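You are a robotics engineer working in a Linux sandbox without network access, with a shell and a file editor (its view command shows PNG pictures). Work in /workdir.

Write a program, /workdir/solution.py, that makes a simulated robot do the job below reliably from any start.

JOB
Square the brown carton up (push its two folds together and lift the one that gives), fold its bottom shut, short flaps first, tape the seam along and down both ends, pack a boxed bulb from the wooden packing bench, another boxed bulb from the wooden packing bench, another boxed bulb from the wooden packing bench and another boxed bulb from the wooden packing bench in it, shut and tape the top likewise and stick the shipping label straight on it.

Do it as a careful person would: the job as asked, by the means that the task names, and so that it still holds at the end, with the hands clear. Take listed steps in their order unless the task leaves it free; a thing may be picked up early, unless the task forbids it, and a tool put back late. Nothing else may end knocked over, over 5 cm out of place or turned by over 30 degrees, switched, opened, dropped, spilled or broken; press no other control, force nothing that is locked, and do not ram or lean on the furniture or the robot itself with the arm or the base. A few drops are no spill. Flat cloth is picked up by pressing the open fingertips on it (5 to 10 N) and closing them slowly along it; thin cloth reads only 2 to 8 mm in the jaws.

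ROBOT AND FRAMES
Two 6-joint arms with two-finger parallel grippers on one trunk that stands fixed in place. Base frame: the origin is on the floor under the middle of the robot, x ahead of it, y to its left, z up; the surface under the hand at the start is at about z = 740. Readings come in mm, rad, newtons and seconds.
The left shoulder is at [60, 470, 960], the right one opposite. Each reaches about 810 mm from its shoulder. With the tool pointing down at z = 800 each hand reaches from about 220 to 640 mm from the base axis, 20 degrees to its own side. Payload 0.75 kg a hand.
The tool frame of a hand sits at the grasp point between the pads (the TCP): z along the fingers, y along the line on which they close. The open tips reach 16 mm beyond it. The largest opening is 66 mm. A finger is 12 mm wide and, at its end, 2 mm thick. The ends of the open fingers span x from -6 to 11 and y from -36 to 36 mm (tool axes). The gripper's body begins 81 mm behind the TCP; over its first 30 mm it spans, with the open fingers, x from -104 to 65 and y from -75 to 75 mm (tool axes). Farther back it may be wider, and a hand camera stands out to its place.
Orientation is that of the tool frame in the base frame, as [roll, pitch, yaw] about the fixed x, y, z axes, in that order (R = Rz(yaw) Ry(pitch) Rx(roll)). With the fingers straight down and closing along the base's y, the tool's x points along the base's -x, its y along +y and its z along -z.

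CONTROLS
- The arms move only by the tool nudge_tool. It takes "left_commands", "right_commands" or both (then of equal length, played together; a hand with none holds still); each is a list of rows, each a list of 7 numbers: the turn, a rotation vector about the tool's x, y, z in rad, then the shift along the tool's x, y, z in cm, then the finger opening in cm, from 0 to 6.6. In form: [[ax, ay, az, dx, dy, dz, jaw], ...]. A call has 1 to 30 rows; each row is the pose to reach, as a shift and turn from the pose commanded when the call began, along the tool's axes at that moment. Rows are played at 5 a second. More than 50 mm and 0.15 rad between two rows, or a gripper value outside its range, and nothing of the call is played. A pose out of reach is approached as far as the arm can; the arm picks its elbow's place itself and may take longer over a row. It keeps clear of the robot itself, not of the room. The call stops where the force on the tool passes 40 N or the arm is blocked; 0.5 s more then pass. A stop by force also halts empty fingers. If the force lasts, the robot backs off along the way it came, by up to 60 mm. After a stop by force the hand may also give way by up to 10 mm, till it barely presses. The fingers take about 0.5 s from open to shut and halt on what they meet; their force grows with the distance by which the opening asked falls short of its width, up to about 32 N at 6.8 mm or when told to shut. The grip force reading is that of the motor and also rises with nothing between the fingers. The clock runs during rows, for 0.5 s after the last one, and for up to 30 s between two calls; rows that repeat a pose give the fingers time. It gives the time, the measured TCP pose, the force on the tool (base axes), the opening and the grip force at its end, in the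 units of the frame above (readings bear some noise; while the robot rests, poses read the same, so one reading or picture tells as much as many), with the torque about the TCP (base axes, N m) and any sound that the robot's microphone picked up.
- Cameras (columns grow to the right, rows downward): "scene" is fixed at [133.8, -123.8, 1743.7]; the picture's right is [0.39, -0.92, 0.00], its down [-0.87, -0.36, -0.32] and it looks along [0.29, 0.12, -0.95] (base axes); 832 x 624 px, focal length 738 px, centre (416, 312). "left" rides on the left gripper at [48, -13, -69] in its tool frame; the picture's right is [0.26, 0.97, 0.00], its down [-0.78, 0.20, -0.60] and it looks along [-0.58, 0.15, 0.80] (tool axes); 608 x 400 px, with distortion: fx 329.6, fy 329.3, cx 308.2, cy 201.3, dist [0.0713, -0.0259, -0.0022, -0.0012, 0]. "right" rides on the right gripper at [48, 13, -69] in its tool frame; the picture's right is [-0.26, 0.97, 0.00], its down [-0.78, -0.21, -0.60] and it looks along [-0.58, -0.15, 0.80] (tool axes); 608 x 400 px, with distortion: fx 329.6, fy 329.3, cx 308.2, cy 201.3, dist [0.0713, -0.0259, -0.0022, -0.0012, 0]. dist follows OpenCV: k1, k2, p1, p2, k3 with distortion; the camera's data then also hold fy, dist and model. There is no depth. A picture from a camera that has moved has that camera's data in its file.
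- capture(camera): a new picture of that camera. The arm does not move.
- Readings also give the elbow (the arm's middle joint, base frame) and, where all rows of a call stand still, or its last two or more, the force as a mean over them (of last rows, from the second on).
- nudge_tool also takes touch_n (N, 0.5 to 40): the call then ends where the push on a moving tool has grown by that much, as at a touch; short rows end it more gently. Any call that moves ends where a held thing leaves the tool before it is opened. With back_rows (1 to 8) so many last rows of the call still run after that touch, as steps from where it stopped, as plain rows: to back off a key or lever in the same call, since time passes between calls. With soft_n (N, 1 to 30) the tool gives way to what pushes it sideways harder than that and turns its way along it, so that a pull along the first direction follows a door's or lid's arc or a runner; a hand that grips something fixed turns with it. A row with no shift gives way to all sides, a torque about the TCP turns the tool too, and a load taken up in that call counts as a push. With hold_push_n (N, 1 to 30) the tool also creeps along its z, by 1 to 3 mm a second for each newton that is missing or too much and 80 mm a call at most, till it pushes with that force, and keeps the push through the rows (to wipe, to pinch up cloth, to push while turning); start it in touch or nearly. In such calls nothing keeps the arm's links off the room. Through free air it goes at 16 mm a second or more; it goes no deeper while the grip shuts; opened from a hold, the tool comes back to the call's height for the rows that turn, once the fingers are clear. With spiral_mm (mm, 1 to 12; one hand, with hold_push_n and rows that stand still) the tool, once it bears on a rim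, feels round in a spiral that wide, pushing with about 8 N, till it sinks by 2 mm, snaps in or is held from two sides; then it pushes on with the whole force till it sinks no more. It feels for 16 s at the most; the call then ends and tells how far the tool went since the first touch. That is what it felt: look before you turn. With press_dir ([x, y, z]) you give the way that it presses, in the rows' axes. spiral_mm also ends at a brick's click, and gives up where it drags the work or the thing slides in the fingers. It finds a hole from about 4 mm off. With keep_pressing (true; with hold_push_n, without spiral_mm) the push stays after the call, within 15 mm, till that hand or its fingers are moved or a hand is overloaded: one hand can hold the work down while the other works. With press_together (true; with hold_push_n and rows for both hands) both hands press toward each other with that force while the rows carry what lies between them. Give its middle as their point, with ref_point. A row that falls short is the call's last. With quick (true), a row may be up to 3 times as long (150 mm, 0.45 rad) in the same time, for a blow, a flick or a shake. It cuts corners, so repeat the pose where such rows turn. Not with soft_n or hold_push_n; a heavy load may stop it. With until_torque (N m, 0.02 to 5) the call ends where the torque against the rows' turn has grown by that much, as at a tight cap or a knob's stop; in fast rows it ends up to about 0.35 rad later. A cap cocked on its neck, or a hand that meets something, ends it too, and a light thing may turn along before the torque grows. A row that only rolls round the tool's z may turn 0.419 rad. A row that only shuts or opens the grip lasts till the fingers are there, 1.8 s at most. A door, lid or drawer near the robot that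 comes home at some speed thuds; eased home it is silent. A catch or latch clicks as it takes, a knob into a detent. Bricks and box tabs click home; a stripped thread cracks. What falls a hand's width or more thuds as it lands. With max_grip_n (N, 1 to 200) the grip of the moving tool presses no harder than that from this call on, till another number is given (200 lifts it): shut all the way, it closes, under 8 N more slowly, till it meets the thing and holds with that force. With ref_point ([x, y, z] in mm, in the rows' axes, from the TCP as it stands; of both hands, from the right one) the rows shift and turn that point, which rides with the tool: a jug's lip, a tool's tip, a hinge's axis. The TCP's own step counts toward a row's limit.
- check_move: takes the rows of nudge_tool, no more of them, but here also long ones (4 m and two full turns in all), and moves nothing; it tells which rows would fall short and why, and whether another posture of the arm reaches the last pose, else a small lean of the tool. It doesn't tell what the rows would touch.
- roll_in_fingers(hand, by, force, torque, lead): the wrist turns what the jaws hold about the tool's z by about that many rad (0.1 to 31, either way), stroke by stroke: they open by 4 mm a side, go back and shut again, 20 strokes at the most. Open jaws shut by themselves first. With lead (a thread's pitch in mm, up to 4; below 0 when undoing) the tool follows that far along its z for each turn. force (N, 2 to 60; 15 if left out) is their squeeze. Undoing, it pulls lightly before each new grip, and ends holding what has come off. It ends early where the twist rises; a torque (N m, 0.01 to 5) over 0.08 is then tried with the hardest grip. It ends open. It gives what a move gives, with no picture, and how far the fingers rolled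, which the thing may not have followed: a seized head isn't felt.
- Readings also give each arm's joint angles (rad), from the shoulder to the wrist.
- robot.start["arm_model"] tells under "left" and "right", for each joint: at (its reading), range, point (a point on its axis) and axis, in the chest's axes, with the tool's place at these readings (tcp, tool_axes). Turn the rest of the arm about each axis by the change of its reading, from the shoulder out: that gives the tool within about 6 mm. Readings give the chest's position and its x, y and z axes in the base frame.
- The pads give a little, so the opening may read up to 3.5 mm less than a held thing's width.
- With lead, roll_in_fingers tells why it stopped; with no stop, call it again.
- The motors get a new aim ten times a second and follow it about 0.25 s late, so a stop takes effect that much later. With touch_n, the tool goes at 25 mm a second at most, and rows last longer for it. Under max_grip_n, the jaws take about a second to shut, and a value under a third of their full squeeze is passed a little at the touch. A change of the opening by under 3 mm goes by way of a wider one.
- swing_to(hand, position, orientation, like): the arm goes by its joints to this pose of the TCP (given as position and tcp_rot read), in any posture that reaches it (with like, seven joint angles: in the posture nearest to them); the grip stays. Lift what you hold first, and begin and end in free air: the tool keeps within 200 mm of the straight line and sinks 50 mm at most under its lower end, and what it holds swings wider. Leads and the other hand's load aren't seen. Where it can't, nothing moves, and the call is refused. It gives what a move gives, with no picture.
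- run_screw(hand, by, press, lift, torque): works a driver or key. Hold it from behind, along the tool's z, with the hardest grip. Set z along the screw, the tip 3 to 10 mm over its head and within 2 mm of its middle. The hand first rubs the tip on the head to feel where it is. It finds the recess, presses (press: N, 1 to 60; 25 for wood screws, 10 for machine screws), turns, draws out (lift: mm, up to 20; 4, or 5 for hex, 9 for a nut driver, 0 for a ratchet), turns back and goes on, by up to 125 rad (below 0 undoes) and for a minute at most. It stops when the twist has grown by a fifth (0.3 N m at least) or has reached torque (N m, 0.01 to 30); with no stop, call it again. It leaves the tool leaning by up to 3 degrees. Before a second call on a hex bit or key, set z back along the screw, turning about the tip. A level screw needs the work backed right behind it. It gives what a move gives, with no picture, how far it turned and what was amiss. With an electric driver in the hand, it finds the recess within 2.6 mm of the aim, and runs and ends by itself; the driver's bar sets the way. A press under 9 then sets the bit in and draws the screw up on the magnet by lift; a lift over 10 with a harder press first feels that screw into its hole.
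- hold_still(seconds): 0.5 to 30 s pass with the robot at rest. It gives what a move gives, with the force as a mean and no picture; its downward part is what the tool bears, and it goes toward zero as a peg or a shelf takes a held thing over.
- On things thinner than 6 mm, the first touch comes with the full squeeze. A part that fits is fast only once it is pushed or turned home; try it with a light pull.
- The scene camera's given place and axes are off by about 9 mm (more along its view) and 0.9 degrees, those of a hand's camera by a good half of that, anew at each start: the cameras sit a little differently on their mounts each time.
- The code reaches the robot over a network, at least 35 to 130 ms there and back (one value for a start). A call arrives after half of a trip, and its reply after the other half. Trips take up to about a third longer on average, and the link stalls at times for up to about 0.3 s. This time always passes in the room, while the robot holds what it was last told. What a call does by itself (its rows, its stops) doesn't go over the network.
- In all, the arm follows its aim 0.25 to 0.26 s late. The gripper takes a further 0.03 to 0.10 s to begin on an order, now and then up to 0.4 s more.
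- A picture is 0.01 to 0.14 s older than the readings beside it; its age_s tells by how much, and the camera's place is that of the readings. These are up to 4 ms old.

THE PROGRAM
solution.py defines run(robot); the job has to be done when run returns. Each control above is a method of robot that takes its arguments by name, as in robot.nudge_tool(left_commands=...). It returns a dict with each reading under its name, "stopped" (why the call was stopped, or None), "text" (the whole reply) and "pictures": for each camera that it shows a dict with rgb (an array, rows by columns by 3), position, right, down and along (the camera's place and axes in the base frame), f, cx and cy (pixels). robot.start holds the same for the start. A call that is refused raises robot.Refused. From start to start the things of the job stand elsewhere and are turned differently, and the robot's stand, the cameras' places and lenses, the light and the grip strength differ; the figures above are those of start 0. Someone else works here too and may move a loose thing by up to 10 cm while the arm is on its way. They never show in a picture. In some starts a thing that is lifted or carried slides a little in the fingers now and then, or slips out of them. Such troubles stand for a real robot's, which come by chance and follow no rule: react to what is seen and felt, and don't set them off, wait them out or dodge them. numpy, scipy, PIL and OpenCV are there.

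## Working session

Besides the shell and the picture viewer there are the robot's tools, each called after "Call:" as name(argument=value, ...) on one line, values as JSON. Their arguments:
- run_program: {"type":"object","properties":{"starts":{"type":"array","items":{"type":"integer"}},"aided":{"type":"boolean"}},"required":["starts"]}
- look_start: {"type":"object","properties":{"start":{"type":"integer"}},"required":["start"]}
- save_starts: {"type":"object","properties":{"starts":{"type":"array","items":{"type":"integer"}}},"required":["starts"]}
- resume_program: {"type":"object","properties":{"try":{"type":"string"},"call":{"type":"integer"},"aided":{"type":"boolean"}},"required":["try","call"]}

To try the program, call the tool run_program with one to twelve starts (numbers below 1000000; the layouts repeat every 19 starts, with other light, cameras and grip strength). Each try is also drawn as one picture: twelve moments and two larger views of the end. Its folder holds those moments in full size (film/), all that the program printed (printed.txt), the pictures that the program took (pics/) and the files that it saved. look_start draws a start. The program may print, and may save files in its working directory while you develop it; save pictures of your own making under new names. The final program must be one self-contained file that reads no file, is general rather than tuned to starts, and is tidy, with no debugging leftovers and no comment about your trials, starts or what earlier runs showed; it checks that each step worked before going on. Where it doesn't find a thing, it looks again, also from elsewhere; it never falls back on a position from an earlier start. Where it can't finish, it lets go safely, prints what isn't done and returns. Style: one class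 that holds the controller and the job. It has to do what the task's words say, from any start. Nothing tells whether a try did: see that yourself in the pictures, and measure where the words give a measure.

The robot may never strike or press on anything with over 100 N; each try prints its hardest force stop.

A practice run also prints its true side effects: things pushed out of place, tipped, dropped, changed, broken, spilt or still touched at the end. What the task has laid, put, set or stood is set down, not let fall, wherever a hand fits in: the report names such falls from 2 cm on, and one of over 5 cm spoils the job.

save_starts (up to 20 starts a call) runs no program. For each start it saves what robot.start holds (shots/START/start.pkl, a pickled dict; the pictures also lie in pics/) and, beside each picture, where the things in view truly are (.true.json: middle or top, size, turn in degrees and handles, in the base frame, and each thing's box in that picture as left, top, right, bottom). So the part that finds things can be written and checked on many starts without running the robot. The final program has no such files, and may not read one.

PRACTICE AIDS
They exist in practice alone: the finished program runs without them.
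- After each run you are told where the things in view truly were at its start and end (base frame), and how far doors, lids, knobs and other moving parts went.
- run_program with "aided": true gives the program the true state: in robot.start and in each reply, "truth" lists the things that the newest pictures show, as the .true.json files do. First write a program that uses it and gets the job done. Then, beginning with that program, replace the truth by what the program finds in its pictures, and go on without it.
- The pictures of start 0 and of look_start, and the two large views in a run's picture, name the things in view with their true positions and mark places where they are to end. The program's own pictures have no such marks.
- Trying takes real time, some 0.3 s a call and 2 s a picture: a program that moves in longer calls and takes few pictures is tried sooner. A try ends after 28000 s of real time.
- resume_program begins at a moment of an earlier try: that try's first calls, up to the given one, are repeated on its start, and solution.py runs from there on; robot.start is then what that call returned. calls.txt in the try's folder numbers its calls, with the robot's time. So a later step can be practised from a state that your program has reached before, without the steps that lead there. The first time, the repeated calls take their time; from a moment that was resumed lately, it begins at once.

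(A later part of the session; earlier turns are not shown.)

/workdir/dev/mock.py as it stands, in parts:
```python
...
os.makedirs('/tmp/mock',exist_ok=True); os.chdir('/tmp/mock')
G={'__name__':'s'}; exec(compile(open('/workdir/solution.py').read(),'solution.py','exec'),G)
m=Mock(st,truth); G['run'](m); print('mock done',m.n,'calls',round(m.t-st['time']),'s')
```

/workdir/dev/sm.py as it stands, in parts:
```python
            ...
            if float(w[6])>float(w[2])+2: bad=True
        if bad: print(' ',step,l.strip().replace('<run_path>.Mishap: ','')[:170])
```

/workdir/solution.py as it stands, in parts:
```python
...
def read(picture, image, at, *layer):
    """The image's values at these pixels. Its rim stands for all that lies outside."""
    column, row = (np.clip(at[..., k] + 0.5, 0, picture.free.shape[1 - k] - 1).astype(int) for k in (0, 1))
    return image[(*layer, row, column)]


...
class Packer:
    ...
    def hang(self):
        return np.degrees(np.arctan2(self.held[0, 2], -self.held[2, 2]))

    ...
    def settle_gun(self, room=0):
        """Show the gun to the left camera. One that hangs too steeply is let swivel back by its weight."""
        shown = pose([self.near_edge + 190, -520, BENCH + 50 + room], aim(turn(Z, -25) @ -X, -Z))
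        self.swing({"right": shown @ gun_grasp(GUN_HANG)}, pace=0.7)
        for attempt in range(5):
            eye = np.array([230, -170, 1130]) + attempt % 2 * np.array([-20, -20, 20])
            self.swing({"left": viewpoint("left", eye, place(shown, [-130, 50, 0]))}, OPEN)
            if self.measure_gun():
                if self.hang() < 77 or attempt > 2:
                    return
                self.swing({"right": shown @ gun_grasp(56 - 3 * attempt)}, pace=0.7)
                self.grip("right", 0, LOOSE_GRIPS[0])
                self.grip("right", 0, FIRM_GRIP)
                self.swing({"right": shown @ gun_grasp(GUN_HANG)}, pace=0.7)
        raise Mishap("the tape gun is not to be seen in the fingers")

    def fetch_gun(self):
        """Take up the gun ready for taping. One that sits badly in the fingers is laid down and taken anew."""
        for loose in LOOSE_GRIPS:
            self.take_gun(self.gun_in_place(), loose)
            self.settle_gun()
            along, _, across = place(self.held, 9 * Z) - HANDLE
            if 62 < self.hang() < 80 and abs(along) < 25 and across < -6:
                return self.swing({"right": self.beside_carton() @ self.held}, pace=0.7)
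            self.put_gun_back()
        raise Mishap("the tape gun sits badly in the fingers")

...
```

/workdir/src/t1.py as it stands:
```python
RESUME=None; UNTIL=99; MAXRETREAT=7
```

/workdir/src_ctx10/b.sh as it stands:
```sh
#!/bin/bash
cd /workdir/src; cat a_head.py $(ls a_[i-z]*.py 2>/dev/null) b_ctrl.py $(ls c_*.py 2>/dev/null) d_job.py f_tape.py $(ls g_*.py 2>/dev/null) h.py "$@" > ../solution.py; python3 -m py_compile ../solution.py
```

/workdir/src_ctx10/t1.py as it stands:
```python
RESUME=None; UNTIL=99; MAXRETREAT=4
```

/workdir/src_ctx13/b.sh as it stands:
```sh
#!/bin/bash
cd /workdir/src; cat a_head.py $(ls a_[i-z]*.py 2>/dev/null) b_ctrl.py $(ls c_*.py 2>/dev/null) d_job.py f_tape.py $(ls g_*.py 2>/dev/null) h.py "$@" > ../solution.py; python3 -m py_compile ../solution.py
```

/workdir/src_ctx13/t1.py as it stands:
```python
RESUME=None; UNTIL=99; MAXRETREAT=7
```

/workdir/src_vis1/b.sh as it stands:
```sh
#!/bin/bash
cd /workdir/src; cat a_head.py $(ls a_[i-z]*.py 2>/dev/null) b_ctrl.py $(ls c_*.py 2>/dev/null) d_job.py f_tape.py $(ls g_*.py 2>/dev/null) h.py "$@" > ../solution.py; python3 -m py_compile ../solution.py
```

Call:
run_program(starts=[7,15,25,11,30,3,12,10], aided=true)

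```text
start 7: the program ran to its end; ended at 475 s after 225 calls; force stops 0; side effects: none; picture: runs/094_start7/film.png
truly, at the start (base frame, mm): brown carton middle [390.0, -126.0, 742.0], turned -103.0 degrees; boxed bulb middle [315.0, 192.0, 764.0], turned -4.0 degrees; brown carton inside top [342.0, -116.0, 823.0], turned -103.0 degrees; boxed bulb middle [428.0, 75.0, 764.0], turned -78.0 degrees; boxed bulb middle [317.0, 74.0, 764.0], turned -12.0 degrees; boxed bulb middle [434.0, 202.0, 764.0], turned 3.0 degrees; shipping label middle [562.0, 112.0, 815.0], turned -93.0 degrees; brown carton left bottom flap middle [309.0, -67.0, 748.0], turned to 0.0 degrees (shut 90.0, open 0.0); brown carton left wall middle [399.0, -87.0, 748.0], turned to 2.0 degrees (shut 90.0, open 0.0); brown carton front bottom flap middle [296.0, -105.0, 742.0], turned to 0.0 degrees (shut 90.0, open 0.0); brown carton left top flap middle [489.0, -108.0, 748.0], turned to 0.0 degrees (shut 90.0, open 0.0); brown carton front top flap middle [484.0, -148.0, 742.0], turned to 0.0 degrees (shut 90.0, open 0.0); brown carton back bottom flap middle [261.0, -261.0, 751.0], turned to 0.0 degrees (shut 90.0, open 0.0); brown carton back wall middle [355.0, -282.0, 751.0], turned to 178.0 degrees (shut 90.0, open 0.0); brown carton back top flap middle [449.0, -304.0, 751.0], turned to 0.0 degrees (shut 90.0, open 0.0); carton leaflet middle [647.0, -188.0, 873.0], turned -90.0 degrees
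truly, at the end (base frame, mm): boxed bulb middle [315.0, 192.0, 764.0], turned -4.0 degrees; brown carton inside top [342.0, -115.0, 823.0], turned -103.0 degrees; boxed bulb middle [428.0, 75.0, 764.0], turned -78.0 degrees; boxed bulb middle [317.0, 74.0, 764.0], turned -12.0 degrees; boxed bulb middle [434.0, 202.0, 764.0], turned 3.0 degrees; shipping label middle [562.0, 112.0, 815.0], turned -93.0 degrees; brown carton right wall middle [346.0, -322.0, 745.0], turned to 2.0 degrees (shut 90.0, open 0.0); brown carton back wall middle [355.0, -282.0, 751.0], turned to 178.0 degrees (shut 90.0, open 0.0); brown carton right top flap middle [437.0, -342.0, 745.0], turned to -0.0 degrees (shut 90.0, open 0.0); brown carton back bottom flap middle [261.0, -261.0, 751.0], turned to 0.0 degrees (shut 90.0, open 0.0); red tape gun middle [473.0, -512.0, 767.0], turned 41.0 degrees; brown carton back top flap middle [449.0, -303.0, 751.0], turned to 0.4 degrees (shut 90.0, open 0.0); brown carton front bottom flap middle [296.0, -105.0, 742.0], turned to -0.0 degrees (shut 90.0, open 0.0); brown carton front top flap middle [484.0, -147.0, 742.0], turned to -0.0 degrees (shut 90.0, open 0.0); brown carton left wall middle [399.0, -87.0, 748.0], turned to 2.0 degrees (shut 90.0, open 0.0); brown carton left bottom flap middle [309.0, -67.0, 748.0], turned to 0.0 degrees (shut 90.0, open 0.0)
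truly, parts that move: brown carton left bottom flap turns from 90 (shut) to 0 (open) degrees: 0 at the start, 0 to 0 on the way, 0 at the end; brown carton left wall turns from 90 (shut) to 0 (open) degrees: 2 at the start, 2 to 2 on the way, 2 at the end; brown carton front bottom flap turns from 90 (shut) to 0 (open) degrees: 0 at the start, 0 to 0 on the way, -0 at the end; brown carton left top flap turns from 90 (shut) to 0 (open) degrees: 0 at the start, 0 to 0 on the way, 0 at the end; brown carton front top flap turns from 90 (shut) to 0 (open) degrees: 0 at the start, 0 to 0 on the way, -0 at the end; brown carton back bottom flap turns from 90 (shut) to 0 (open) degrees: 0 at the start, 0 to 0 on the way, 0 at the end; brown carton back wall turns from 90 (shut) to 0 (open) degrees: 178 at the start, 178 to 178 on the way, 178 at the end; brown carton back top flap turns from 90 (shut) to 0 (open) degrees: 0 at the start, 0 to 0.4 on the way, 0.4 at the end
Getting clear: the tape gun is not to be seen in the fingers
Trying to fetch: the arm was stopped
Trying to fetch: the arm was stopped
Trying to fetch: the arm was stopped
Trying to fetch: the arm was stopped
Trying to fetch: the arm was stopped

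start 15: the program ran to its end; ended at 429 s after 224 calls; force stops 0; side effects: none; picture: runs/094_start15/film.png
truly, at the start (base frame, mm): brown carton middle [390.0, -140.0, 742.0], turned -90.0 degrees; boxed bulb middle [435.0, 164.0, 764.0], turned 5.0 degrees; brown carton inside top [340.0, -140.0, 823.0], turned -90.0 degrees; boxed bulb middle [450.0, 67.0, 764.0], turned -64.0 degrees; boxed bulb middle [309.0, 165.0, 764.0], turned -4.0 degrees; boxed bulb middle [303.0, 70.0, 764.0], turned 3.0 degrees; shipping label middle [575.0, 115.0, 815.0], turned -90.0 degrees; brown carton left bottom flap middle [298.0, -100.0, 748.0], turned to 0.0 degrees (shut 90.0, open 0.0); brown carton front bottom flap middle [294.0, -140.0, 742.0], turned to 0.0 degrees (shut 90.0, open 0.0); brown carton left wall middle [390.0, -100.0, 748.0], turned to 2.0 degrees (shut 90.0, open 0.0); brown carton back bottom flap middle [294.0, -300.0, 751.0], turned to 0.0 degrees (shut 90.0, open 0.0); brown carton left top flap middle [482.0, -100.0, 748.0], turned to 0.0 degrees (shut 90.0, open 0.0); brown carton back wall middle [390.0, -300.0, 751.0], turned to 178.0 degrees (shut 90.0, open 0.0); brown carton front top flap middle [486.0, -140.0, 742.0], turned to 0.0 degrees (shut 90.0, open 0.0); brown carton back top flap middle [486.0, -300.0, 751.0], turned to 0.0 degrees (shut 90.0, open 0.0); label feeder middle [601.0, 115.0, 777.0], turned -90.0 degrees
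truly, at the end (base frame, mm): boxed bulb middle [435.0, 164.0, 764.0], turned 5.0 degrees; brown carton inside top [333.0, -105.0, 823.0], turned -91.0 degrees; boxed bulb middle [450.0, 67.0, 764.0], turned -64.0 degrees; boxed bulb middle [309.0, 165.0, 764.0], turned -4.0 degrees; boxed bulb middle [303.0, 70.0, 764.0], turned 3.0 degrees; shipping label middle [575.0, 115.0, 815.0], turned -90.0 degrees; red tape gun middle [402.0, -450.0, 769.0], turned -170.0 degrees; brown carton right bottom flap middle [288.0, -305.0, 745.0], turned to 0.1 degrees (shut 90.0, open 0.0); brown carton right wall middle [381.0, -306.0, 745.0], turned to 2.0 degrees (shut 90.0, open 0.0); brown carton back bottom flap middle [285.0, -265.0, 751.0], turned to 0.3 degrees (shut 90.0, open 0.0); brown carton back wall middle [381.0, -266.0, 751.0], turned to 178.0 degrees (shut 90.0, open 0.0); brown carton right top flap middle [473.0, -307.0, 744.0], turned to -0.1 degrees (shut 90.0, open 0.0); brown carton back top flap middle [477.0, -267.0, 751.0], turned to 0.5 degrees (shut 90.0, open 0.0); brown carton front bottom flap middle [286.0, -105.0, 742.0], turned to 0.0 degrees (shut 90.0, open 0.0); brown carton left bottom flap middle [291.0, -65.0, 748.0], turned to 0.1 degrees (shut 90.0, open 0.0); carton leaflet middle [642.0, -188.0, 873.0], turned -90.0 degrees
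truly, parts that move: brown carton left bottom flap turns from 90 (shut) to 0 (open) degrees: 0 at the start, 0 to 0.1 on the way, 0.1 at the end; brown carton front bottom flap turns from 90 (shut) to 0 (open) degrees: 0 at the start, 0 to 0.1 on the way, 0 at the end; brown carton left wall turns from 90 (shut) to 0 (open) degrees: 2 at the start, 2 to 2 on the way, 2 at the end; brown carton back bottom flap turns from 90 (shut) to 0 (open) degrees: 0 at the start, 0 to 0.3 on the way, 0.3 at the end; brown carton left top flap turns from 90 (shut) to 0 (open) degrees: 0 at the start, 0 to 0.1 on the way, 0.1 at the end; brown carton back wall turns from 90 (shut) to 0 (open) degrees: 178 at the start, 178 to 178 on the way, 178 at the end; brown carton front top flap turns from 90 (shut) to 0 (open) degrees: 0 at the start, 0 to 0.2 on the way, 0.2 at the end; brown carton back top flap turns from 90 (shut) to 0 (open) degrees: 0 at the start, 0 to 0.5 on the way, 0.5 at the end
Trying to fetch: a pose is out of reach
Trying to fetch: a pose is out of reach
Trying to fetch: a pose is out of reach
Trying to fetch: a pose is out of reach
Trying to fetch: a pose is out of reach

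start 25: the program ran to its end; ended at 549 s after 282 calls; force stops 0; side effects: none; picture: runs/094_start25/film.png
truly, at the start (base frame, mm): brown carton middle [376.0, -199.0, 742.0], turned -84.0 degrees; boxed bulb middle [496.0, 120.0, 764.0], turned -8.0 degrees; brown carton inside top [326.0, -204.0, 823.0], turned -84.0 degrees; boxed bulb middle [355.0, 15.0, 764.0], turned -24.0 degrees; boxed bulb middle [365.0, 161.0, 764.0], turned -30.0 degrees; boxed bulb middle [493.0, 8.0, 764.0], turned 116.0 degrees; shipping label middle [635.0, 73.0, 815.0], turned -95.0 degrees; brown carton left wall middle [371.0, -159.0, 748.0], turned to 2.0 degrees (shut 90.0, open 0.0); brown carton left bottom flap middle [280.0, -169.0, 748.0], turned to 0.0 degrees (shut 90.0, open 0.0); brown carton front bottom flap middle [280.0, -209.0, 742.0], turned to 0.0 degrees (shut 90.0, open 0.0); brown carton left top flap middle [463.0, -149.0, 748.0], turned to 0.0 degrees (shut 90.0, open 0.0); brown carton front top flap middle [472.0, -189.0, 742.0], turned to 0.0 degrees (shut 90.0, open 0.0); brown carton back wall middle [393.0, -358.0, 751.0], turned to 178.0 degrees (shut 90.0, open 0.0); brown carton back bottom flap middle [297.0, -368.0, 751.0], turned to 0.0 degrees (shut 90.0, open 0.0); brown carton back top flap middle [489.0, -348.0, 751.0], turned to 0.0 degrees (shut 90.0, open 0.0); carton leaflet middle [694.0, -246.0, 873.0], turned -91.0 degrees
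truly, at the end (base frame, mm): boxed bulb middle [496.0, 120.0, 764.0], turned -8.0 degrees; brown carton inside top [330.0, -186.0, 828.0], turned -89.0 degrees; boxed bulb middle [355.0, 15.0, 764.0], turned -24.0 degrees; boxed bulb middle [365.0, 161.0, 764.0], turned -30.0 degrees; boxed bulb middle [493.0, 8.0, 764.0], turned 116.0 degrees; shipping label middle [635.0, 73.0, 815.0], turned -95.0 degrees; brown carton back bottom flap middle [285.0, -344.0, 750.0], turned to 0.1 degrees (shut 90.0, open 0.0); brown carton back wall middle [381.0, -343.0, 750.0], turned to 178.0 degrees (shut 90.0, open 0.0); brown carton back top flap middle [478.0, -342.0, 750.0], turned to 0.4 degrees (shut 90.0, open 0.0); red tape gun middle [514.0, -528.0, 772.0], turned 75.0 degrees; brown carton front bottom flap middle [284.0, -184.0, 746.0], turned to -0.0 degrees (shut 90.0, open 0.0); brown carton left bottom flap middle [287.0, -144.0, 754.0], turned to 0.1 degrees (shut 90.0, open 0.0); brown carton left wall middle [380.0, -143.0, 754.0], turned to 2.0 degrees (shut 90.0, open 0.0); brown carton front top flap middle [476.0, -182.0, 746.0], turned to 0.0 degrees (shut 90.0, open 0.0); brown carton left top flap middle [472.0, -142.0, 754.0], turned to 0.1 degrees (shut 90.0, open 0.0)
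truly, parts that move: brown carton left wall turns from 90 (shut) to 0 (open) degrees: 2 at the start, 2 to 2 on the way, 2 at the end; brown carton left bottom flap turns from 90 (shut) to 0 (open) degrees: 0 at the start, 0 to 0.1 on the way, 0.1 at the end; brown carton front bottom flap turns from 90 (shut) to 0 (open) degrees: 0 at the start, 0 to 0 on the way, -0 at the end; brown carton left top flap turns from 90 (shut) to 0 (open) degrees: 0 at the start, 0 to 0.1 on the way, 0.1 at the end; brown carton front top flap turns from 90 (shut) to 0 (open) degrees: 0 at the start, 0 to 0 on the way, 0 at the end; brown carton back wall turns from 90 (shut) to 0 (open) degrees: 178 at the start, 178 to 178 on the way, 178 at the end; brown carton back bottom flap turns from 90 (shut) to 0 (open) degrees: 0 at the start, 0 to 0.1 on the way, 0.1 at the end; brown carton back top flap turns from 90 (shut) to 0 (open) degrees: 0 at the start, 0 to 0.4 on the way, 0.4 at the end
Getting clear: the tape gun is not to be seen in the fingers
Trying to fetch: the arm was stopped
Trying to fetch: the arm was stopped
Trying to fetch: the arm was stopped
Trying to fetch: the arm was stopped
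Trying to fetch: the arm was stopped

start 11: the program ran to its end; ended at 834 s after 422 calls; force stops 0; side effects: none; picture: runs/094_start11/film.png
truly, at the start (base frame, mm): brown carton middle [364.0, -122.0, 742.0], turned -74.0 degrees; boxed bulb middle [540.0, 179.0, 764.0], turned -13.0 degrees; brown carton inside top [316.0, -136.0, 823.0], turned -74.0 degrees; boxed bulb middle [335.0, 136.0, 764.0], turned 0.0 degrees; boxed bulb middle [330.0, 241.0, 764.0], turned 13.0 degrees; boxed bulb middle [494.0, 77.0, 764.0], turned 58.0 degrees; shipping label middle [645.0, 216.0, 815.0], turned -98.0 degrees; brown carton left bottom flap middle [264.0, -110.0, 748.0], turned to 0.0 degrees (shut 90.0, open 0.0); brown carton left wall middle [353.0, -84.0, 748.0], turned to 2.0 degrees (shut 90.0, open 0.0); brown carton front bottom flap middle [272.0, -150.0, 742.0], turned to 0.0 degrees (shut 90.0, open 0.0); label feeder middle [671.0, 212.0, 777.0], turned -98.0 degrees; brown carton left top flap middle [441.0, -58.0, 748.0], turned to 0.0 degrees (shut 90.0, open 0.0); brown carton front top flap middle [456.0, -95.0, 742.0], turned to 0.0 degrees (shut 90.0, open 0.0); brown carton back bottom flap middle [317.0, -303.0, 751.0], turned to 0.0 degrees (shut 90.0, open 0.0); brown carton back wall middle [409.0, -276.0, 751.0], turned to 178.0 degrees (shut 90.0, open 0.0); brown carton back top flap middle [502.0, -248.0, 751.0], turned to 0.0 degrees (shut 90.0, open 0.0)
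truly, at the end (base frame, mm): boxed bulb middle [540.0, 179.0, 764.0], turned -13.0 degrees; brown carton inside top [316.0, -136.0, 823.0], turned -73.0 degrees; boxed bulb middle [335.0, 136.0, 764.0], turned 0.0 degrees; boxed bulb middle [330.0, 241.0, 764.0], turned 13.0 degrees; boxed bulb middle [494.0, 77.0, 764.0], turned 58.0 degrees; shipping label middle [645.0, 216.0, 815.0], turned -98.0 degrees; brown carton back bottom flap middle [317.0, -303.0, 751.0], turned to 0.2 degrees (shut 90.0, open 0.0); brown carton back wall middle [409.0, -275.0, 751.0], turned to 178.0 degrees (shut 90.0, open 0.0); red tape gun middle [505.0, -541.0, 769.0], turned 20.0 degrees; brown carton back top flap middle [502.0, -248.0, 751.0], turned to 0.1 degrees (shut 90.0, open 0.0); brown carton front bottom flap middle [271.0, -150.0, 742.0], turned to 0.0 degrees (shut 90.0, open 0.0); brown carton left bottom flap middle [263.0, -110.0, 748.0], turned to 0.1 degrees (shut 90.0, open 0.0); brown carton left wall middle [352.0, -84.0, 748.0], turned to 2.0 degrees (shut 90.0, open 0.0); brown carton front top flap middle [456.0, -94.0, 742.0], turned to -0.0 degrees (shut 90.0, open 0.0)
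truly, parts that move: brown carton left bottom flap turns from 90 (shut) to 0 (open) degrees: 0 at the start, 0 to 0.1 on the way, 0.1 at the end; brown carton left wall turns from 90 (shut) to 0 (open) degrees: 2 at the start, 2 to 2 on the way, 2 at the end; brown carton front bottom flap turns from 90 (shut) to 0 (open) degrees: 0 at the start, 0 to 0 on the way, 0 at the end; brown carton left top flap turns from 90 (shut) to 0 (open) degrees: 0 at the start, 0 to 0.1 on the way, 0.1 at the end; brown carton front top flap turns from 90 (shut) to 0 (open) degrees: 0 at the start, 0 to 0 on the way, -0 at the end; brown carton back bottom flap turns from 90 (shut) to 0 (open) degrees: 0 at the start, 0 to 0.2 on the way, 0.2 at the end; brown carton back wall turns from 90 (shut) to 0 (open) degrees: 178 at the start, 178 to 178 on the way, 178 at the end; brown carton back top flap turns from 90 (shut) to 0 (open) degrees: 0 at the start, 0 to 0.1 on the way, 0.1 at the end
Getting clear: the tape gun is not to be seen in the fingers
Getting clear: the tape gun is not to be seen in the fingers
Getting clear: the tape gun is not to be seen in the fingers

start 30: the program ran to its end; ended at 665 s after 345 calls; force stops 0; side effects: none; picture: runs/094_start30/film.png
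truly, at the start (base frame, mm): boxed bulb middle [540.0, 179.0, 764.0], turned -13.0 degrees; brown carton inside top [316.0, -136.0, 823.0], turned -74.0 degrees; boxed bulb middle [335.0, 136.0, 764.0], turned 0.0 degrees; boxed bulb middle [330.0, 241.0, 764.0], turned 13.0 degrees; boxed bulb middle [494.0, 77.0, 764.0], turned 58.0 degrees; shipping label middle [645.0, 216.0, 815.0], turned -98.0 degrees; brown carton left wall middle [353.0, -84.0, 748.0], turned to 2.0 degrees (shut 90.0, open 0.0); brown carton left bottom flap middle [264.0, -110.0, 748.0], turned to 0.0 degrees (shut 90.0, open 0.0); brown carton left top flap middle [441.0, -58.0, 748.0], turned to 0.0 degrees (shut 90.0, open 0.0); brown carton front bottom flap middle [272.0, -150.0, 742.0], turned to 0.0 degrees (shut 90.0, open 0.0); brown carton front top flap middle [456.0, -95.0, 742.0], turned to 0.0 degrees (shut 90.0, open 0.0); brown carton back wall middle [409.0, -276.0, 751.0], turned to 178.0 degrees (shut 90.0, open 0.0); brown carton back bottom flap middle [317.0, -303.0, 751.0], turned to 0.0 degrees (shut 90.0, open 0.0); brown carton back top flap middle [502.0, -248.0, 751.0], turned to 0.0 degrees (shut 90.0, open 0.0); label feeder middle [671.0, 212.0, 777.0], turned -98.0 degrees; brown carton right wall middle [421.0, -314.0, 745.0], turned to 2.0 degrees (shut 90.0, open 0.0)
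truly, at the end (base frame, mm): boxed bulb middle [540.0, 179.0, 764.0], turned -13.0 degrees; brown carton inside top [316.0, -136.0, 823.0], turned -74.0 degrees; boxed bulb middle [335.0, 136.0, 764.0], turned 0.0 degrees; boxed bulb middle [330.0, 241.0, 764.0], turned 13.0 degrees; boxed bulb middle [494.0, 77.0, 764.0], turned 58.0 degrees; shipping label middle [645.0, 216.0, 815.0], turned -98.0 degrees; brown carton right bottom flap middle [332.0, -340.0, 745.0], turned to 0.0 degrees (shut 90.0, open 0.0); brown carton back bottom flap middle [317.0, -303.0, 751.0], turned to 0.0 degrees (shut 90.0, open 0.0); brown carton right wall middle [421.0, -314.0, 745.0], turned to 2.0 degrees (shut 90.0, open 0.0); brown carton back wall middle [409.0, -275.0, 751.0], turned to 178.0 degrees (shut 90.0, open 0.0); red tape gun middle [503.0, -542.0, 769.0], turned 21.0 degrees; brown carton back top flap middle [502.0, -248.0, 751.0], turned to 0.4 degrees (shut 90.0, open 0.0); brown carton front bottom flap middle [271.0, -149.0, 742.0], turned to 0.0 degrees (shut 90.0, open 0.0); brown carton left bottom flap middle [264.0, -110.0, 748.0], turned to 0.1 degrees (shut 90.0, open 0.0); brown carton left wall middle [352.0, -83.0, 748.0], turned to 2.0 degrees (shut 90.0, open 0.0)
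truly, parts that move: brown carton left wall turns from 90 (shut) to 0 (open) degrees: 2 at the start, 2 to 2 on the way, 2 at the end; brown carton left bottom flap turns from 90 (shut) to 0 (open) degrees: 0 at the start, 0 to 0.1 on the way, 0.1 at the end; brown carton left top flap turns from 90 (shut) to 0 (open) degrees: 0 at the start, 0 to 0.1 on the way, 0.1 at the end; brown carton front bottom flap turns from 90 (shut) to 0 (open) degrees: 0 at the start, 0 to 0 on the way, 0 at the end; brown carton front top flap turns from 90 (shut) to 0 (open) degrees: 0 at the start, 0 to 0 on the way, -0 at the end; brown carton back wall turns from 90 (shut) to 0 (open) degrees: 178 at the start, 178 to 178 on the way, 178 at the end; brown carton back bottom flap turns from 90 (shut) to 0 (open) degrees: 0 at the start, 0 to 0 on the way, 0 at the end; brown carton back top flap turns from 90 (shut) to 0 (open) degrees: 0 at the start, 0 to 0.4 on the way, 0.4 at the end
Getting clear: the tape gun is not to be seen in the fingers
Getting clear: the tape gun is not to be seen in the fingers
Getting clear: the tape gun is not to be seen in the fingers

start 3: the program ran to its end; ended at 388 s after 187 calls; force stops 0; side effects: none; picture: runs/094_start3/film.png
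truly, at the start (base frame, mm): brown carton middle [435.0, -98.0, 742.0], turned -97.0 degrees; boxed bulb middle [343.0, 114.0, 764.0], turned -3.0 degrees; brown carton inside top [386.0, -91.0, 823.0], turned -97.0 degrees; boxed bulb middle [484.0, 110.0, 764.0], turned -158.0 degrees; boxed bulb middle [476.0, 201.0, 764.0], turned 13.0 degrees; boxed bulb middle [336.0, 201.0, 764.0], turned 1.0 degrees; shipping label middle [662.0, 191.0, 815.0], turned -77.0 degrees; brown carton front bottom flap middle [340.0, -85.0, 742.0], turned to 0.0 degrees (shut 90.0, open 0.0); brown carton left bottom flap middle [349.0, -46.0, 748.0], turned to 0.0 degrees (shut 90.0, open 0.0); brown carton left wall middle [441.0, -58.0, 748.0], turned to 2.0 degrees (shut 90.0, open 0.0); brown carton back bottom flap middle [320.0, -244.0, 751.0], turned to 0.0 degrees (shut 90.0, open 0.0); brown carton back wall middle [415.0, -256.0, 751.0], turned to 178.0 degrees (shut 90.0, open 0.0); label feeder middle [688.0, 197.0, 777.0], turned -77.0 degrees; brown carton left top flap middle [532.0, -69.0, 748.0], turned to 0.0 degrees (shut 90.0, open 0.0); brown carton front top flap middle [531.0, -110.0, 742.0], turned to 0.0 degrees (shut 90.0, open 0.0); brown carton back top flap middle [511.0, -268.0, 751.0], turned to 0.0 degrees (shut 90.0, open 0.0)
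truly, at the end (base frame, mm): boxed bulb middle [343.0, 114.0, 764.0], turned -3.0 degrees; brown carton inside top [386.0, -91.0, 823.0], turned -97.0 degrees; boxed bulb middle [484.0, 110.0, 764.0], turned -158.0 degrees; boxed bulb middle [476.0, 201.0, 764.0], turned 13.0 degrees; boxed bulb middle [336.0, 201.0, 764.0], turned 1.0 degrees; shipping label middle [662.0, 191.0, 815.0], turned -77.0 degrees; brown carton right bottom flap middle [319.0, -284.0, 745.0], turned to -0.0 degrees (shut 90.0, open 0.0); brown carton right wall middle [410.0, -296.0, 745.0], turned to 2.0 degrees (shut 90.0, open 0.0); brown carton back bottom flap middle [320.0, -244.0, 751.0], turned to 0.0 degrees (shut 90.0, open 0.0); red tape gun middle [492.0, -583.0, 789.0], turned 131.0 degrees; brown carton back wall middle [415.0, -256.0, 751.0], turned to 178.0 degrees (shut 90.0, open 0.0); brown carton right top flap middle [502.0, -308.0, 745.0], turned to -0.0 degrees (shut 90.0, open 0.0); brown carton back top flap middle [511.0, -268.0, 751.0], turned to 0.0 degrees (shut 90.0, open 0.0); brown carton front bottom flap middle [340.0, -85.0, 742.0], turned to 0.0 degrees (shut 90.0, open 0.0)
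truly, parts that move: brown carton front bottom flap turns from 90 (shut) to 0 (open) degrees: 0 at the start, 0 to 0 on the way, 0 at the end; brown carton left bottom flap turns from 90 (shut) to 0 (open) degrees: 0 at the start, 0 to 0 on the way, 0 at the end; brown carton left wall turns from 90 (shut) to 0 (open) degrees: 2 at the start, 2 to 2 on the way, 2 at the end; brown carton back bottom flap turns from 90 (shut) to 0 (open) degrees: 0 at the start, 0 to 0 on the way, 0 at the end; brown carton back wall turns from 90 (shut) to 0 (open) degrees: 178 at the start, 178 to 178 on the way, 178 at the end; brown carton left top flap turns from 90 (shut) to 0 (open) degrees: 0 at the start, 0 to 0 on the way, 0 at the end; brown carton front top flap turns from 90 (shut) to 0 (open) degrees: 0 at the start, 0 to 0 on the way, 0 at the end; brown carton back top flap turns from 90 (shut) to 0 (open) degrees: 0 at the start, 0 to 0 on the way, 0 at the end
Getting clear: the tape gun is not to be seen in the fingers
Trying to fetch: a pose is out of reach
Trying to fetch: a pose is out of reach
Trying to fetch: the tape gun is not to be seen
Trying to fetch: a pose is out of reach
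Trying to fetch: a pose is out of reach

start 12: the program ran to its end; ended at 1060 s after 503 calls; force stops 0; side effects: none; picture: runs/094_start12/film.png
truly, at the start (base frame, mm): brown carton middle [361.0, -160.0, 742.0], turned -74.0 degrees; boxed bulb middle [532.0, 24.0, 764.0], turned -5.0 degrees; brown carton inside top [313.0, -174.0, 823.0], turned -74.0 degrees; boxed bulb middle [382.0, 34.0, 764.0], turned -2.0 degrees; boxed bulb middle [364.0, 146.0, 764.0], turned -30.0 degrees; boxed bulb middle [488.0, 128.0, 764.0], turned 17.0 degrees; shipping label middle [629.0, 134.0, 815.0], turned -91.0 degrees; brown carton left wall middle [349.0, -121.0, 748.0], turned to 2.0 degrees (shut 90.0, open 0.0); brown carton left bottom flap middle [261.0, -147.0, 748.0], turned to 0.0 degrees (shut 90.0, open 0.0); brown carton front bottom flap middle [268.0, -187.0, 742.0], turned to 0.0 degrees (shut 90.0, open 0.0); brown carton left top flap middle [438.0, -95.0, 748.0], turned to 0.0 degrees (shut 90.0, open 0.0); brown carton front top flap middle [453.0, -133.0, 742.0], turned to 0.0 degrees (shut 90.0, open 0.0); brown carton back wall middle [406.0, -313.0, 751.0], turned to 178.0 degrees (shut 90.0, open 0.0); brown carton back bottom flap middle [313.0, -340.0, 751.0], turned to 0.0 degrees (shut 90.0, open 0.0); brown carton back top flap middle [498.0, -286.0, 751.0], turned to 0.0 degrees (shut 90.0, open 0.0); label feeder middle [655.0, 134.0, 777.0], turned -91.0 degrees
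truly, at the end (base frame, mm): boxed bulb middle [532.0, 24.0, 764.0], turned -5.0 degrees; boxed bulb middle [382.0, 34.0, 764.0], turned -2.0 degrees; boxed bulb middle [364.0, 146.0, 764.0], turned -30.0 degrees; boxed bulb middle [488.0, 128.0, 764.0], turned 17.0 degrees; shipping label middle [629.0, 134.0, 815.0], turned -91.0 degrees; brown carton back bottom flap middle [300.0, -320.0, 751.0], turned to 0.4 degrees (shut 90.0, open 0.0); brown carton back wall middle [395.0, -301.0, 751.0], turned to 178.0 degrees (shut 90.0, open 0.0); brown carton back top flap middle [489.0, -282.0, 751.0], turned to 0.4 degrees (shut 90.0, open 0.0); brown carton front bottom flap middle [269.0, -163.0, 742.0], turned to 0.3 degrees (shut 90.0, open 0.0); brown carton left bottom flap middle [265.0, -123.0, 748.0], turned to 0.1 degrees (shut 90.0, open 0.0); brown carton left wall middle [355.0, -104.0, 748.0], turned to 2.0 degrees (shut 90.0, open 0.0); red tape gun middle [542.0, -636.0, 769.0], turned -5.0 degrees; brown carton front top flap middle [458.0, -125.0, 742.0], turned to 0.0 degrees (shut 90.0, open 0.0); brown carton left top flap middle [446.0, -86.0, 748.0], turned to 0.1 degrees (shut 90.0, open 0.0)
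truly, parts that move: brown carton left wall turns from 90 (shut) to 0 (open) degrees: 2 at the start, 2 to 2 on the way, 2 at the end; brown carton left bottom flap turns from 90 (shut) to 0 (open) degrees: 0 at the start, 0 to 0.1 on the way, 0.1 at the end; brown carton front bottom flap turns from 90 (shut) to 0 (open) degrees: 0 at the start, 0 to 0.3 on the way, 0.3 at the end; brown carton left top flap turns from 90 (shut) to 0 (open) degrees: 0 at the start, 0 to 0.1 on the way, 0.1 at the end; brown carton front top flap turns from 90 (shut) to 0 (open) degrees: 0 at the start, 0 to 0.1 on the way, 0 at the end; brown carton back wall turns from 90 (shut) to 0 (open) degrees: 178 at the start, 178 to 178 on the way, 178 at the end; brown carton back bottom flap turns from 90 (shut) to 0 (open) degrees: 0 at the start, 0 to 0.4 on the way, 0.4 at the end; brown carton back top flap turns from 90 (shut) to 0 (open) degrees: 0 at the start, 0 to 0.4 on the way, 0.4 at the end
Trying to fetch: the arm was stopped
Getting clear: the tape gun is not to be seen in the fingers
Trying to fetch: the arm was stopped
Getting clear: the tape gun is not to be seen in the fingers
Trying to fetch: the tape gun is not in the fingers
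Trying to fetch: the arm was stopped
Getting clear: the tape gun is not to be seen in the fingers

start 10: the program ran to its end; ended at 754 s after 349 calls; force stops 1, the hardest at 61 N; side effects: none; picture: runs/094_start10/film.png
truly, at the start (base frame, mm): brown carton middle [390.0, -40.0, 742.0], turned -90.0 degrees; boxed bulb middle [467.0, 173.0, 764.0], turned 148.0 degrees; brown carton inside top [340.0, -40.0, 823.0], turned -90.0 degrees; boxed bulb middle [309.0, 265.0, 764.0], turned -4.0 degrees; boxed bulb middle [435.0, 264.0, 764.0], turned 5.0 degrees; boxed bulb middle [303.0, 170.0, 764.0], turned 3.0 degrees; shipping label middle [575.0, 215.0, 815.0], turned -90.0 degrees; brown carton left bottom flap middle [298.0, 0.0, 748.0], turned to 0.0 degrees (shut 90.0, open 0.0); brown carton front bottom flap middle [294.0, -40.0, 742.0], turned to 0.0 degrees (shut 90.0, open 0.0); label feeder middle [601.0, 215.0, 777.0], turned -90.0 degrees; brown carton left wall middle [390.0, 0.0, 748.0], turned to 2.0 degrees (shut 90.0, open 0.0); brown carton back bottom flap middle [294.0, -200.0, 751.0], turned to 0.0 degrees (shut 90.0, open 0.0); brown carton back wall middle [390.0, -200.0, 751.0], turned to 178.0 degrees (shut 90.0, open 0.0); brown carton left top flap middle [482.0, 0.0, 748.0], turned to 0.0 degrees (shut 90.0, open 0.0); brown carton front top flap middle [486.0, -40.0, 742.0], turned to 0.0 degrees (shut 90.0, open 0.0); brown carton back top flap middle [486.0, -200.0, 751.0], turned to 0.0 degrees (shut 90.0, open 0.0)
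truly, at the end (base frame, mm): boxed bulb middle [467.0, 173.0, 764.0], turned 148.0 degrees; brown carton inside top [339.0, -3.0, 823.0], turned -87.0 degrees; boxed bulb middle [309.0, 265.0, 764.0], turned -4.0 degrees; boxed bulb middle [435.0, 264.0, 764.0], turned 5.0 degrees; boxed bulb middle [303.0, 170.0, 764.0], turned 3.0 degrees; shipping label middle [575.0, 215.0, 815.0], turned -90.0 degrees; red tape gun middle [424.0, -446.0, 769.0], turned 7.0 degrees; brown carton right bottom flap middle [305.0, -205.0, 745.0], turned to -0.0 degrees (shut 90.0, open 0.0); brown carton back bottom flap middle [299.0, -165.0, 751.0], turned to 0.0 degrees (shut 90.0, open 0.0); brown carton right wall middle [398.0, -201.0, 745.0], turned to 2.0 degrees (shut 90.0, open 0.0); brown carton back wall middle [396.0, -160.0, 751.0], turned to 178.0 degrees (shut 90.0, open 0.0); brown carton back top flap middle [492.0, -156.0, 751.0], turned to 0.0 degrees (shut 90.0, open 0.0); brown carton front bottom flap middle [292.0, -5.0, 742.0], turned to 0.0 degrees (shut 90.0, open 0.0); brown carton left bottom flap middle [294.0, 35.0, 748.0], turned to 0.0 degrees (shut 90.0, open 0.0)
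truly, parts that move: brown carton left bottom flap turns from 90 (shut) to 0 (open) degrees: 0 at the start, 0 to 0 on the way, 0 at the end; brown carton front bottom flap turns from 90 (shut) to 0 (open) degrees: 0 at the start, 0 to 0 on the way, 0 at the end; brown carton left wall turns from 90 (shut) to 0 (open) degrees: 2 at the start, 2 to 2 on the way, 2 at the end; brown carton back bottom flap turns from 90 (shut) to 0 (open) degrees: 0 at the start, 0 to 0 on the way, 0 at the end; brown carton back wall turns from 90 (shut) to 0 (open) degrees: 178 at the start, 178 to 178 on the way, 178 at the end; brown carton left top flap turns from 90 (shut) to 0 (open) degrees: 0 at the start, 0 to 0 on the way, 0 at the end; brown carton front top flap turns from 90 (shut) to 0 (open) degrees: 0 at the start, 0 to 0 on the way, 0 at the end; brown carton back top flap turns from 90 (shut) to 0 (open) degrees: 0 at the start, 0 to 0 on the way, 0 at the end
Getting clear: the arm was stopped
Trying to fetch: the arm was stopped
Trying to fetch: the arm was stopped
```

```bash
cd /workdir; for k in 7 15 25 3 12 10; do echo "#$k"; grep -E "shift gun|RETREAT|UNREACH|STOP|^t[0-9]|in hand True|^   gun \(|== fetch" runs/094_start$k/log.txt | sed "s/<run_path>.Mishap: //; s/, 'move:.*//; s/; the commanded.*//; s/'fetch_gun:[0-9]*', //" | cut -c1-135 | awk '!s[substr($0,1,28)]++' | head -22; done; grep -h "in hand True" runs/094_start{11,30}/log.txt | cut -c20-42 | tr '\n' '|'
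```

```text
#7
== fetch 0 126
   gun (630 -591 -3) (638 -588 -2)
   gun in hand True 0.55 hang 51.3 at [-218.3   34.   -12.1]
   gun (632 -571 3) (640 -568 3)
   gun in hand True 0.87 hang 75.6 at [-219.9   34.   -12.4]
== fetch 1 281
   gun (215 -540 -39) (276 -464 143)
   >> shift gun (215 -540 -39) -1.0
t328.7 shift_gun:1360 r [407 -548 767] e[-7 -1 0] F[0 0 0] j31.5
   STOP stopped in row 10 (right hand): the arm was blocked
RETREAT the arm was stopped ['gun_in_place:1373', 'shift_gun:1921', 'shift_gun:1360'
   gun (548 -385 -140) (616 -457 42)
   >> shift gun (548 -385 -140) -1.0
t363.2 shift_gun:1360 r [404 -544 763] e[-10 2 -4] F[-1 0 -1] j31.2
   STOP stopped in row 16 (right hand): the arm was blocked
   gun (548 -382 -141) (615 -455 41)
   >> shift gun (548 -382 -141) -1.0
t395.1 shift_gun:1360 r [403 -544 764] e[-12 2 -3] F[-3 0 -1] j29.8
   gun (548 -384 -142) (614 -456 41)
   >> shift gun (548 -384 -142) -1.0
t427.6 shift_gun:1360 r [403 -544 764] e[-11 3 -3] F[-1 1 0] j30.1
   gun (548 -384 -142) (615 -460 40)
#15
== fetch 0 122
   gun (569 -579 6) (570 -586 5)
   gun in hand True 0.66 hang 50.7 at [-220.1   34.   -12.2]
   gun (570 -579 5) (571 -584 5)
   gun in hand True 0.86 hang 85.2 at [-221.3   34.   -12.3]
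   gun in hand True 0.5 hang 117.6 at [-231.    34.   -15.2]
   gun in hand True 0.57 hang 54.2 at [-213.9   34.   -15.9]
== fetch 1 306
   gun (255 -418 -172) (256 -419 -174)
   >> shift gun (255 -418 -172) 1.0
UNREACHABLE right 41 48 [366 -546 767] [ 0.  0. -1.] wrist 315.0
RETREAT a pose is out of reach ['gun_in_place:1373', 'shift_gun:1921', 'shift_gun:1360'
   gun (255 -417 -172) (256 -421 -173)
   >> shift gun (255 -417 -172) 1.0
   gun (254 -418 -171) (255 -424 -171)
   >> shift gun (254 -418 -171) 1.0
   gun (254 -419 -170) (254 -424 -171)
   >> shift gun (254 -419 -170) 1.0
   gun (253 -419 -170) (254 -423 -171)
   >> shift gun (253 -419 -170) 1.0
#25
== fetch 0 124
   gun (721 -587 21) (729 -583 22)
   gun in hand True 0.88 hang 54.9 at [-219.3   34.   -12.3]
   gun (720 -590 21) (727 -589 21)
   gun in hand True 0.52 hang 94.8 at [-235.8   34.   -13.7]
   gun in hand True 0.75 hang 96.4 at [-234.4   34.   -16.3]
   gun in hand True 0.84 hang 79.4 at [-241.7   34.   -18.2]
   gun in hand True 0.86 hang 60.5 at [-244.7   34.   -19.7]
   gun (754 -577 21) (761 -574 22)
== fetch 1 362
   gun (362 -522 75) (354 -464 163)
   >> shift gun (362 -522 75) 0.0
   gun (392 -388 154) (392 -388 155)
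   >> shift gun (392 -388 154) 1.0
t406.0 shift_gun:1360 r [509 -609 762] e[3 24 -5] F[0 -1 -1] j30.1
   STOP stopped in row 8 (right hand): the arm was blocked
RETREAT the arm was stopped ['gun_in_place:1373', 'shift_gun:1921', 'shift_gun:1360'
   gun (603 -403 74) (599 -396 78)
   >> shift gun (603 -403 74) 1.0
t441.4 shift_gun:1360 r [507 -615 765] e[1 18 -2] F[0 0 2] j30.4
   STOP stopped in row 14 (right hand): the arm was blocked
   gun (597 -408 74) (598 -400 77)
#3
== fetch 0 124
   gun (696 -605 -11) (700 -597 -10)
   gun in hand True 0.88 hang 74.9 at [-221.5   34.   -12.4]
== fetch 1 206
   gun (402 -510 43) (424 -447 140)
   >> shift gun (402 -510 43) -0.0
UNREACHABLE right 9 12 [570 -609 783] [-0.42 -0.49 -0.77] wrist 595.0
RETREAT a pose is out of reach ['gun_in_place:1373', 'shift_gun:1921', 'shift_gun:1360'
   gun (401 -510 48) (429 -445 137)
   >> shift gun (401 -510 48) -0.0
UNREACHABLE right 10 12 [567 -610 784] [-0.46 -0.52 -0.72] wrist 600.0
RETREAT the tape gun is not to be seen ['gun_in_place:1367', 'find_gun:1907', 'find_gun:935']
   gun (411 -506 51) (433 -443 134)
   >> shift gun (411 -506 51) 0.0
UNREACHABLE right 9 12 [564 -625 778] [-0.45 -0.46 -0.77] wrist 598.0
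   gun (400 -507 42) (433 -443 134)
   >> shift gun (400 -507 42) -0.0
UNREACHABLE right 10 12 [562 -615 785] [-0.49 -0.49 -0.72] wrist 602.0
#12
== fetch 0 127
   gun (671 -699 -6) (674 -700 -6)
t160.6 settle_gun:1404 r [440 -584 1015] e[1 -30 -2] F[-2 0 -1] j0.0
   STOP stopped in row 23 (right hand): the held thing left the tool
RETREAT the arm was stopped ['settle_gun:1404', 'swing:638', 'follow:623', 'play:1841', 'play:599']
   gun (631 -572 -88) (659 -626 -1)
   >> shift gun (631 -572 -88) 0.0
   gun (614 -743 -32) (616 -743 -32)
   >> shift gun (614 -743 -32) 1.0
   gun (669 -700 -6) (672 -701 -6)
   gun in hand True 0.92 hang 79.9 at [-218.5   34.   -12. ]
   gun in hand True 0.91 hang 65.9 at [-218.9   34.   -13. ]
== fetch 1 307
   gun (370 -514 70) (351 -454 163)
   >> shift gun (370 -514 70) -0.0
   gun (417 -355 141) (416 -354 141)
   >> shift gun (417 -355 141) 1.0
t357.1 shift_gun:1360 r [471 -613 762] e[13 30 -5] F[-5 1 -3] j28.6
   STOP stopped in row 4 (right hand): the arm was blocked
   gun (593 -420 67) (595 -418 67)
   >> shift gun (593 -420 67) 1.0
   gun (676 -684 -3) (679 -684 -3)
#10
== fetch 0 128
   gun (566 -485 5) (570 -486 5)
   gun in hand True 0.84 hang 73.8 at [-218.5   34.   -12.1]
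   gun in hand True 0.52 hang 74.9 at [-213.9   34.   -12.8]
t227.5 put_gun_back:1549 r [357 -468 794] e[7 2 28] F[0 1 5] j0.0
   STOP stopped in row 24 (right hand): the force on the tool passed its limit at 61 N (the readings are from after the stop)
== fetch 1 242
   gun (280 -554 77) (262 -497 171)
   >> shift gun (280 -554 77) -0.0
   gun (309 -385 148) (312 -386 148)
   >> shift gun (309 -385 148) 1.0
   gun (567 -475 8) (569 -476 7)
   gun in hand True 0.89 hang 77.5 at [-218.2   34.   -12.3]
   gun in hand True 0.87 hang 69.8 at [-218.1   34.   -13.4]
== fetch 2 431
   gun (435 -591 -97) (463 -647 -8)
   >> shift gun (435 -591 -97) 0.0
   gun (399 -759 -39) (403 -761 -39)
   >> shift gun (399 -759 -39) 1.0
   gun (567 -488 4) (571 -487 5)
   gun in hand True 0.51 hang 75.7 at [-214.1   34.   -12.8]
== fetch 3 591
 0.87 hang 82.0 at [-22| 0.86 hang 68.2 at [-22| 0.59 hang 47.6 at [-22| 0.87 hang 79.8 at [-21| 0.86 hang 63.0 at [-21| 0.6 hang 92.5 at [-223| 0.9 hang 63.4 at [-226| 0.58 hang 52.8 at [-21| 0.9 hang 75.4 at [-220| 0.7 hang 55.1 at [-219| 0.89 hang 83.4 at [-22| 0.84 hang 64.8 at [-22| 0.92 hang 79.4 at [-21| 0.85 hang 67.9 at [-22| 0.89 hang 80.0 at [-22| 0.84 hang 67.0 at [-22| 0.9 hang 81.7 at [-220| 0.88 hang 65.1 at [-22| 0.65 hang 50.7 at [-21| 0.87 hang 87.0 at [-22| 0.86 hang 63.6 at [-22|
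```

```bash
cd /workdir/src; ./b.sh t1.py; for H in 50 80; do for k in 0 1 5 10; do echo "H=$H K=$k $(H=$H K=$k python3 - <<'E' 2>&1 | grep -E "roll:|run_tape|UNREACH|RETREAT|settle" | cut -c1-120 | sort | uniq | head -6 | tr '\n' '|'
import re,os,sys
s=open('/workdir/solution.py').read().replace('62 < self.hang() < 80','40 < self.hang() < 90').replace('self.hang() < 77','self.hang() < 97')
open('/tmp/sol_h.py','w').write(s)
m=open('/workdir/dev/mock.py').read().replace('../solution.py','/tmp/sol_h.py').replace('/workdir/solution.py','/tmp/sol_h.py')
sys.argv=['mock','10']; exec(m)
E
)"; done; done; grep -n "solution" ../dev/mock.py; grep -A1 "in hand True" ../runs/094_start{7,15,25,11,30}/log.txt | grep -v "^--" | sed 's/.*log.txt.//' | paste - - | awk '{print $5,$7,"true",$0}' | sed 's/ *gun in hand.*true / /' | cut -c1-50 | tr '\n' '|' | cut -c1-2200
```

```text
H=50 K=0   ! run_tape:1516 left plat 7|
H=50 K=1 
H=50 K=5 
H=50 K=10   ! run_tape:1516 left plat 7|
H=80 K=0   ! roll:1473 right joints [ 1.59  0.61  0.74 -0.91  2.11  0.39] [ 1.65  0.74  0.79 -0.83  2.14  0.45]|  ! run_tape:1516 left plat 7|
H=80 K=1   ! roll:1473 right joints [-0.25  0.18  0.43  0.08  1.43 -1.07] [ 0.21  0.53  1.44  0.15  2.02 -0.55]|RETREAT s.Mishap: a pose is out of reach ['tape:1567', 'run_tape:1499', 'roll:1473', 'move:1925', 'move:626', 'follow:62|UNREACHABLE right 11 12 [531 -336 1178] [ 0.15  0.1  -0.98] wrist 617.0|
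H=80 K=5   ! roll:1473 right joints [-0.25  0.18  0.43  0.08  1.43 -1.07] [ 0.21  0.53  1.44  0.15  2.02 -0.55]|RETREAT s.Mishap: a pose is out of reach ['tape:1567', 'run_tape:1499', 'roll:1473', 'move:1925', 'move:626', 'follow:62|UNREACHABLE right 11 12 [531 -336 1178] [ 0.15  0.1  -0.98] wrist 617.0|
H=80 K=10   ! roll:1473 right joints [ 1.59  0.61  0.74 -0.91  2.11  0.39] [ 1.65  0.74  0.79 -0.83  2.14  0.45]|  ! run_tape:1516 left plat 7|
45:G={'__name__':'s'}; exec(compile(open('/workdir/solution.py').read(),'solution.py','exec'),G)
0.55 51.3 true [54.2 -0.9  0.8] [-217.    36.3  -1|0.87 75.6 true [75.9  0.1 -0.5] [-222.5   37.    -|0.66 50.7 true [53.7  0.   1.8] [-218.    26.6  -1|0.86 85.2 true [85.  -0.6  0.1] [-221.3   28.4  -1|0.86 63.3 true [62.4  0.2  0.7] [-222.8   27.9  -1|0.5 117.6 true [-24.2 -32.8   9.6] [-105.1   85.  |0.57 54.2 true [-23.9 -32.9   9.4] [-105.7   84.8 |0.88 54.9 true [54.9  0.1  0.1] [-217.8   37.2  -1|0.52 94.8 true [92.1  7.7 -0.1] [-280.3   37.2  -1|0.75 96.4 true [95.4  2.  -0.4] [-280.3   37.7  -1|0.84 79.4 true [79.3  0.1 -0.2] [-279.5   37.5  -1|0.86 60.5 true [59.9  0.5 -0.3] [-280.7   36.5   -|0.88 71.9 true [71.8  0.2 -0.6] [-220.8   37.1   -|0.87 82.0 true [82.9 -0.2 -0.5] [-219.4   35.8  -1|0.86 68.2 true [67.8 -0.2 -0.7] [-220.4   36.2  -1|0.59 47.6 true [54.5  0.1  1.1] [-217.1   34.9  -1|0.87 79.8 true [79.2  0.   0. ] [-216.7   36.    -|0.86 63.0 true [61.9  0.1  0. ] [-217.1   35.6   -|0.6 92.5 true [96.6 -0.1 -0.6] [-229.6   36.1   -7|0.9 63.4 true [63.7 -0.2  0. ] [-231.5   36.    -6|0.58 52.8 true [54.6  0.5  1.3] [-217.5   34.1  -1|0.9 75.4 true [75.9  0.  -0.5] [-219.2   35.7  -13|0.7 55.1 true [54.8  0.2  1.6] [-215.7   35.2  -14|0.89 83.4 true [83.8 -0.4 -0.6] [-219.    35.9   -|0.84 64.8 true [63.8  0.2 -0.2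] [-220.4   35.7   -|0.92 79.4 true [80.  -0.5 -0.2] [-218.9   35.9  -1|0.85 67.9 true [67.4 -0.2  0.3] [-219.4   36.1  -1|0.89 80.0 true [80.3  0.2  0.1] [-219.6   35.8  -1|0.84 67.0 true [66.9  0.  -0.5] [-220.6   35.5  -1|0.9 81.7 true [82.1 -0.3 -0.2] [-219.9   36.2  -12|0.88 65.1 true [65.3  0.3  0.1] [-221.1   35.4  -1|0.65 50.7 true [53.5 -0.5  0.9] [-216.7   34.4  -1|0.87 87.0 true [87.2  0.5  0.1] [-220.5   35.6  -1|0.86 63.6 true [63.1 -0.   0.2] [-222.3   35.6  -1|
```

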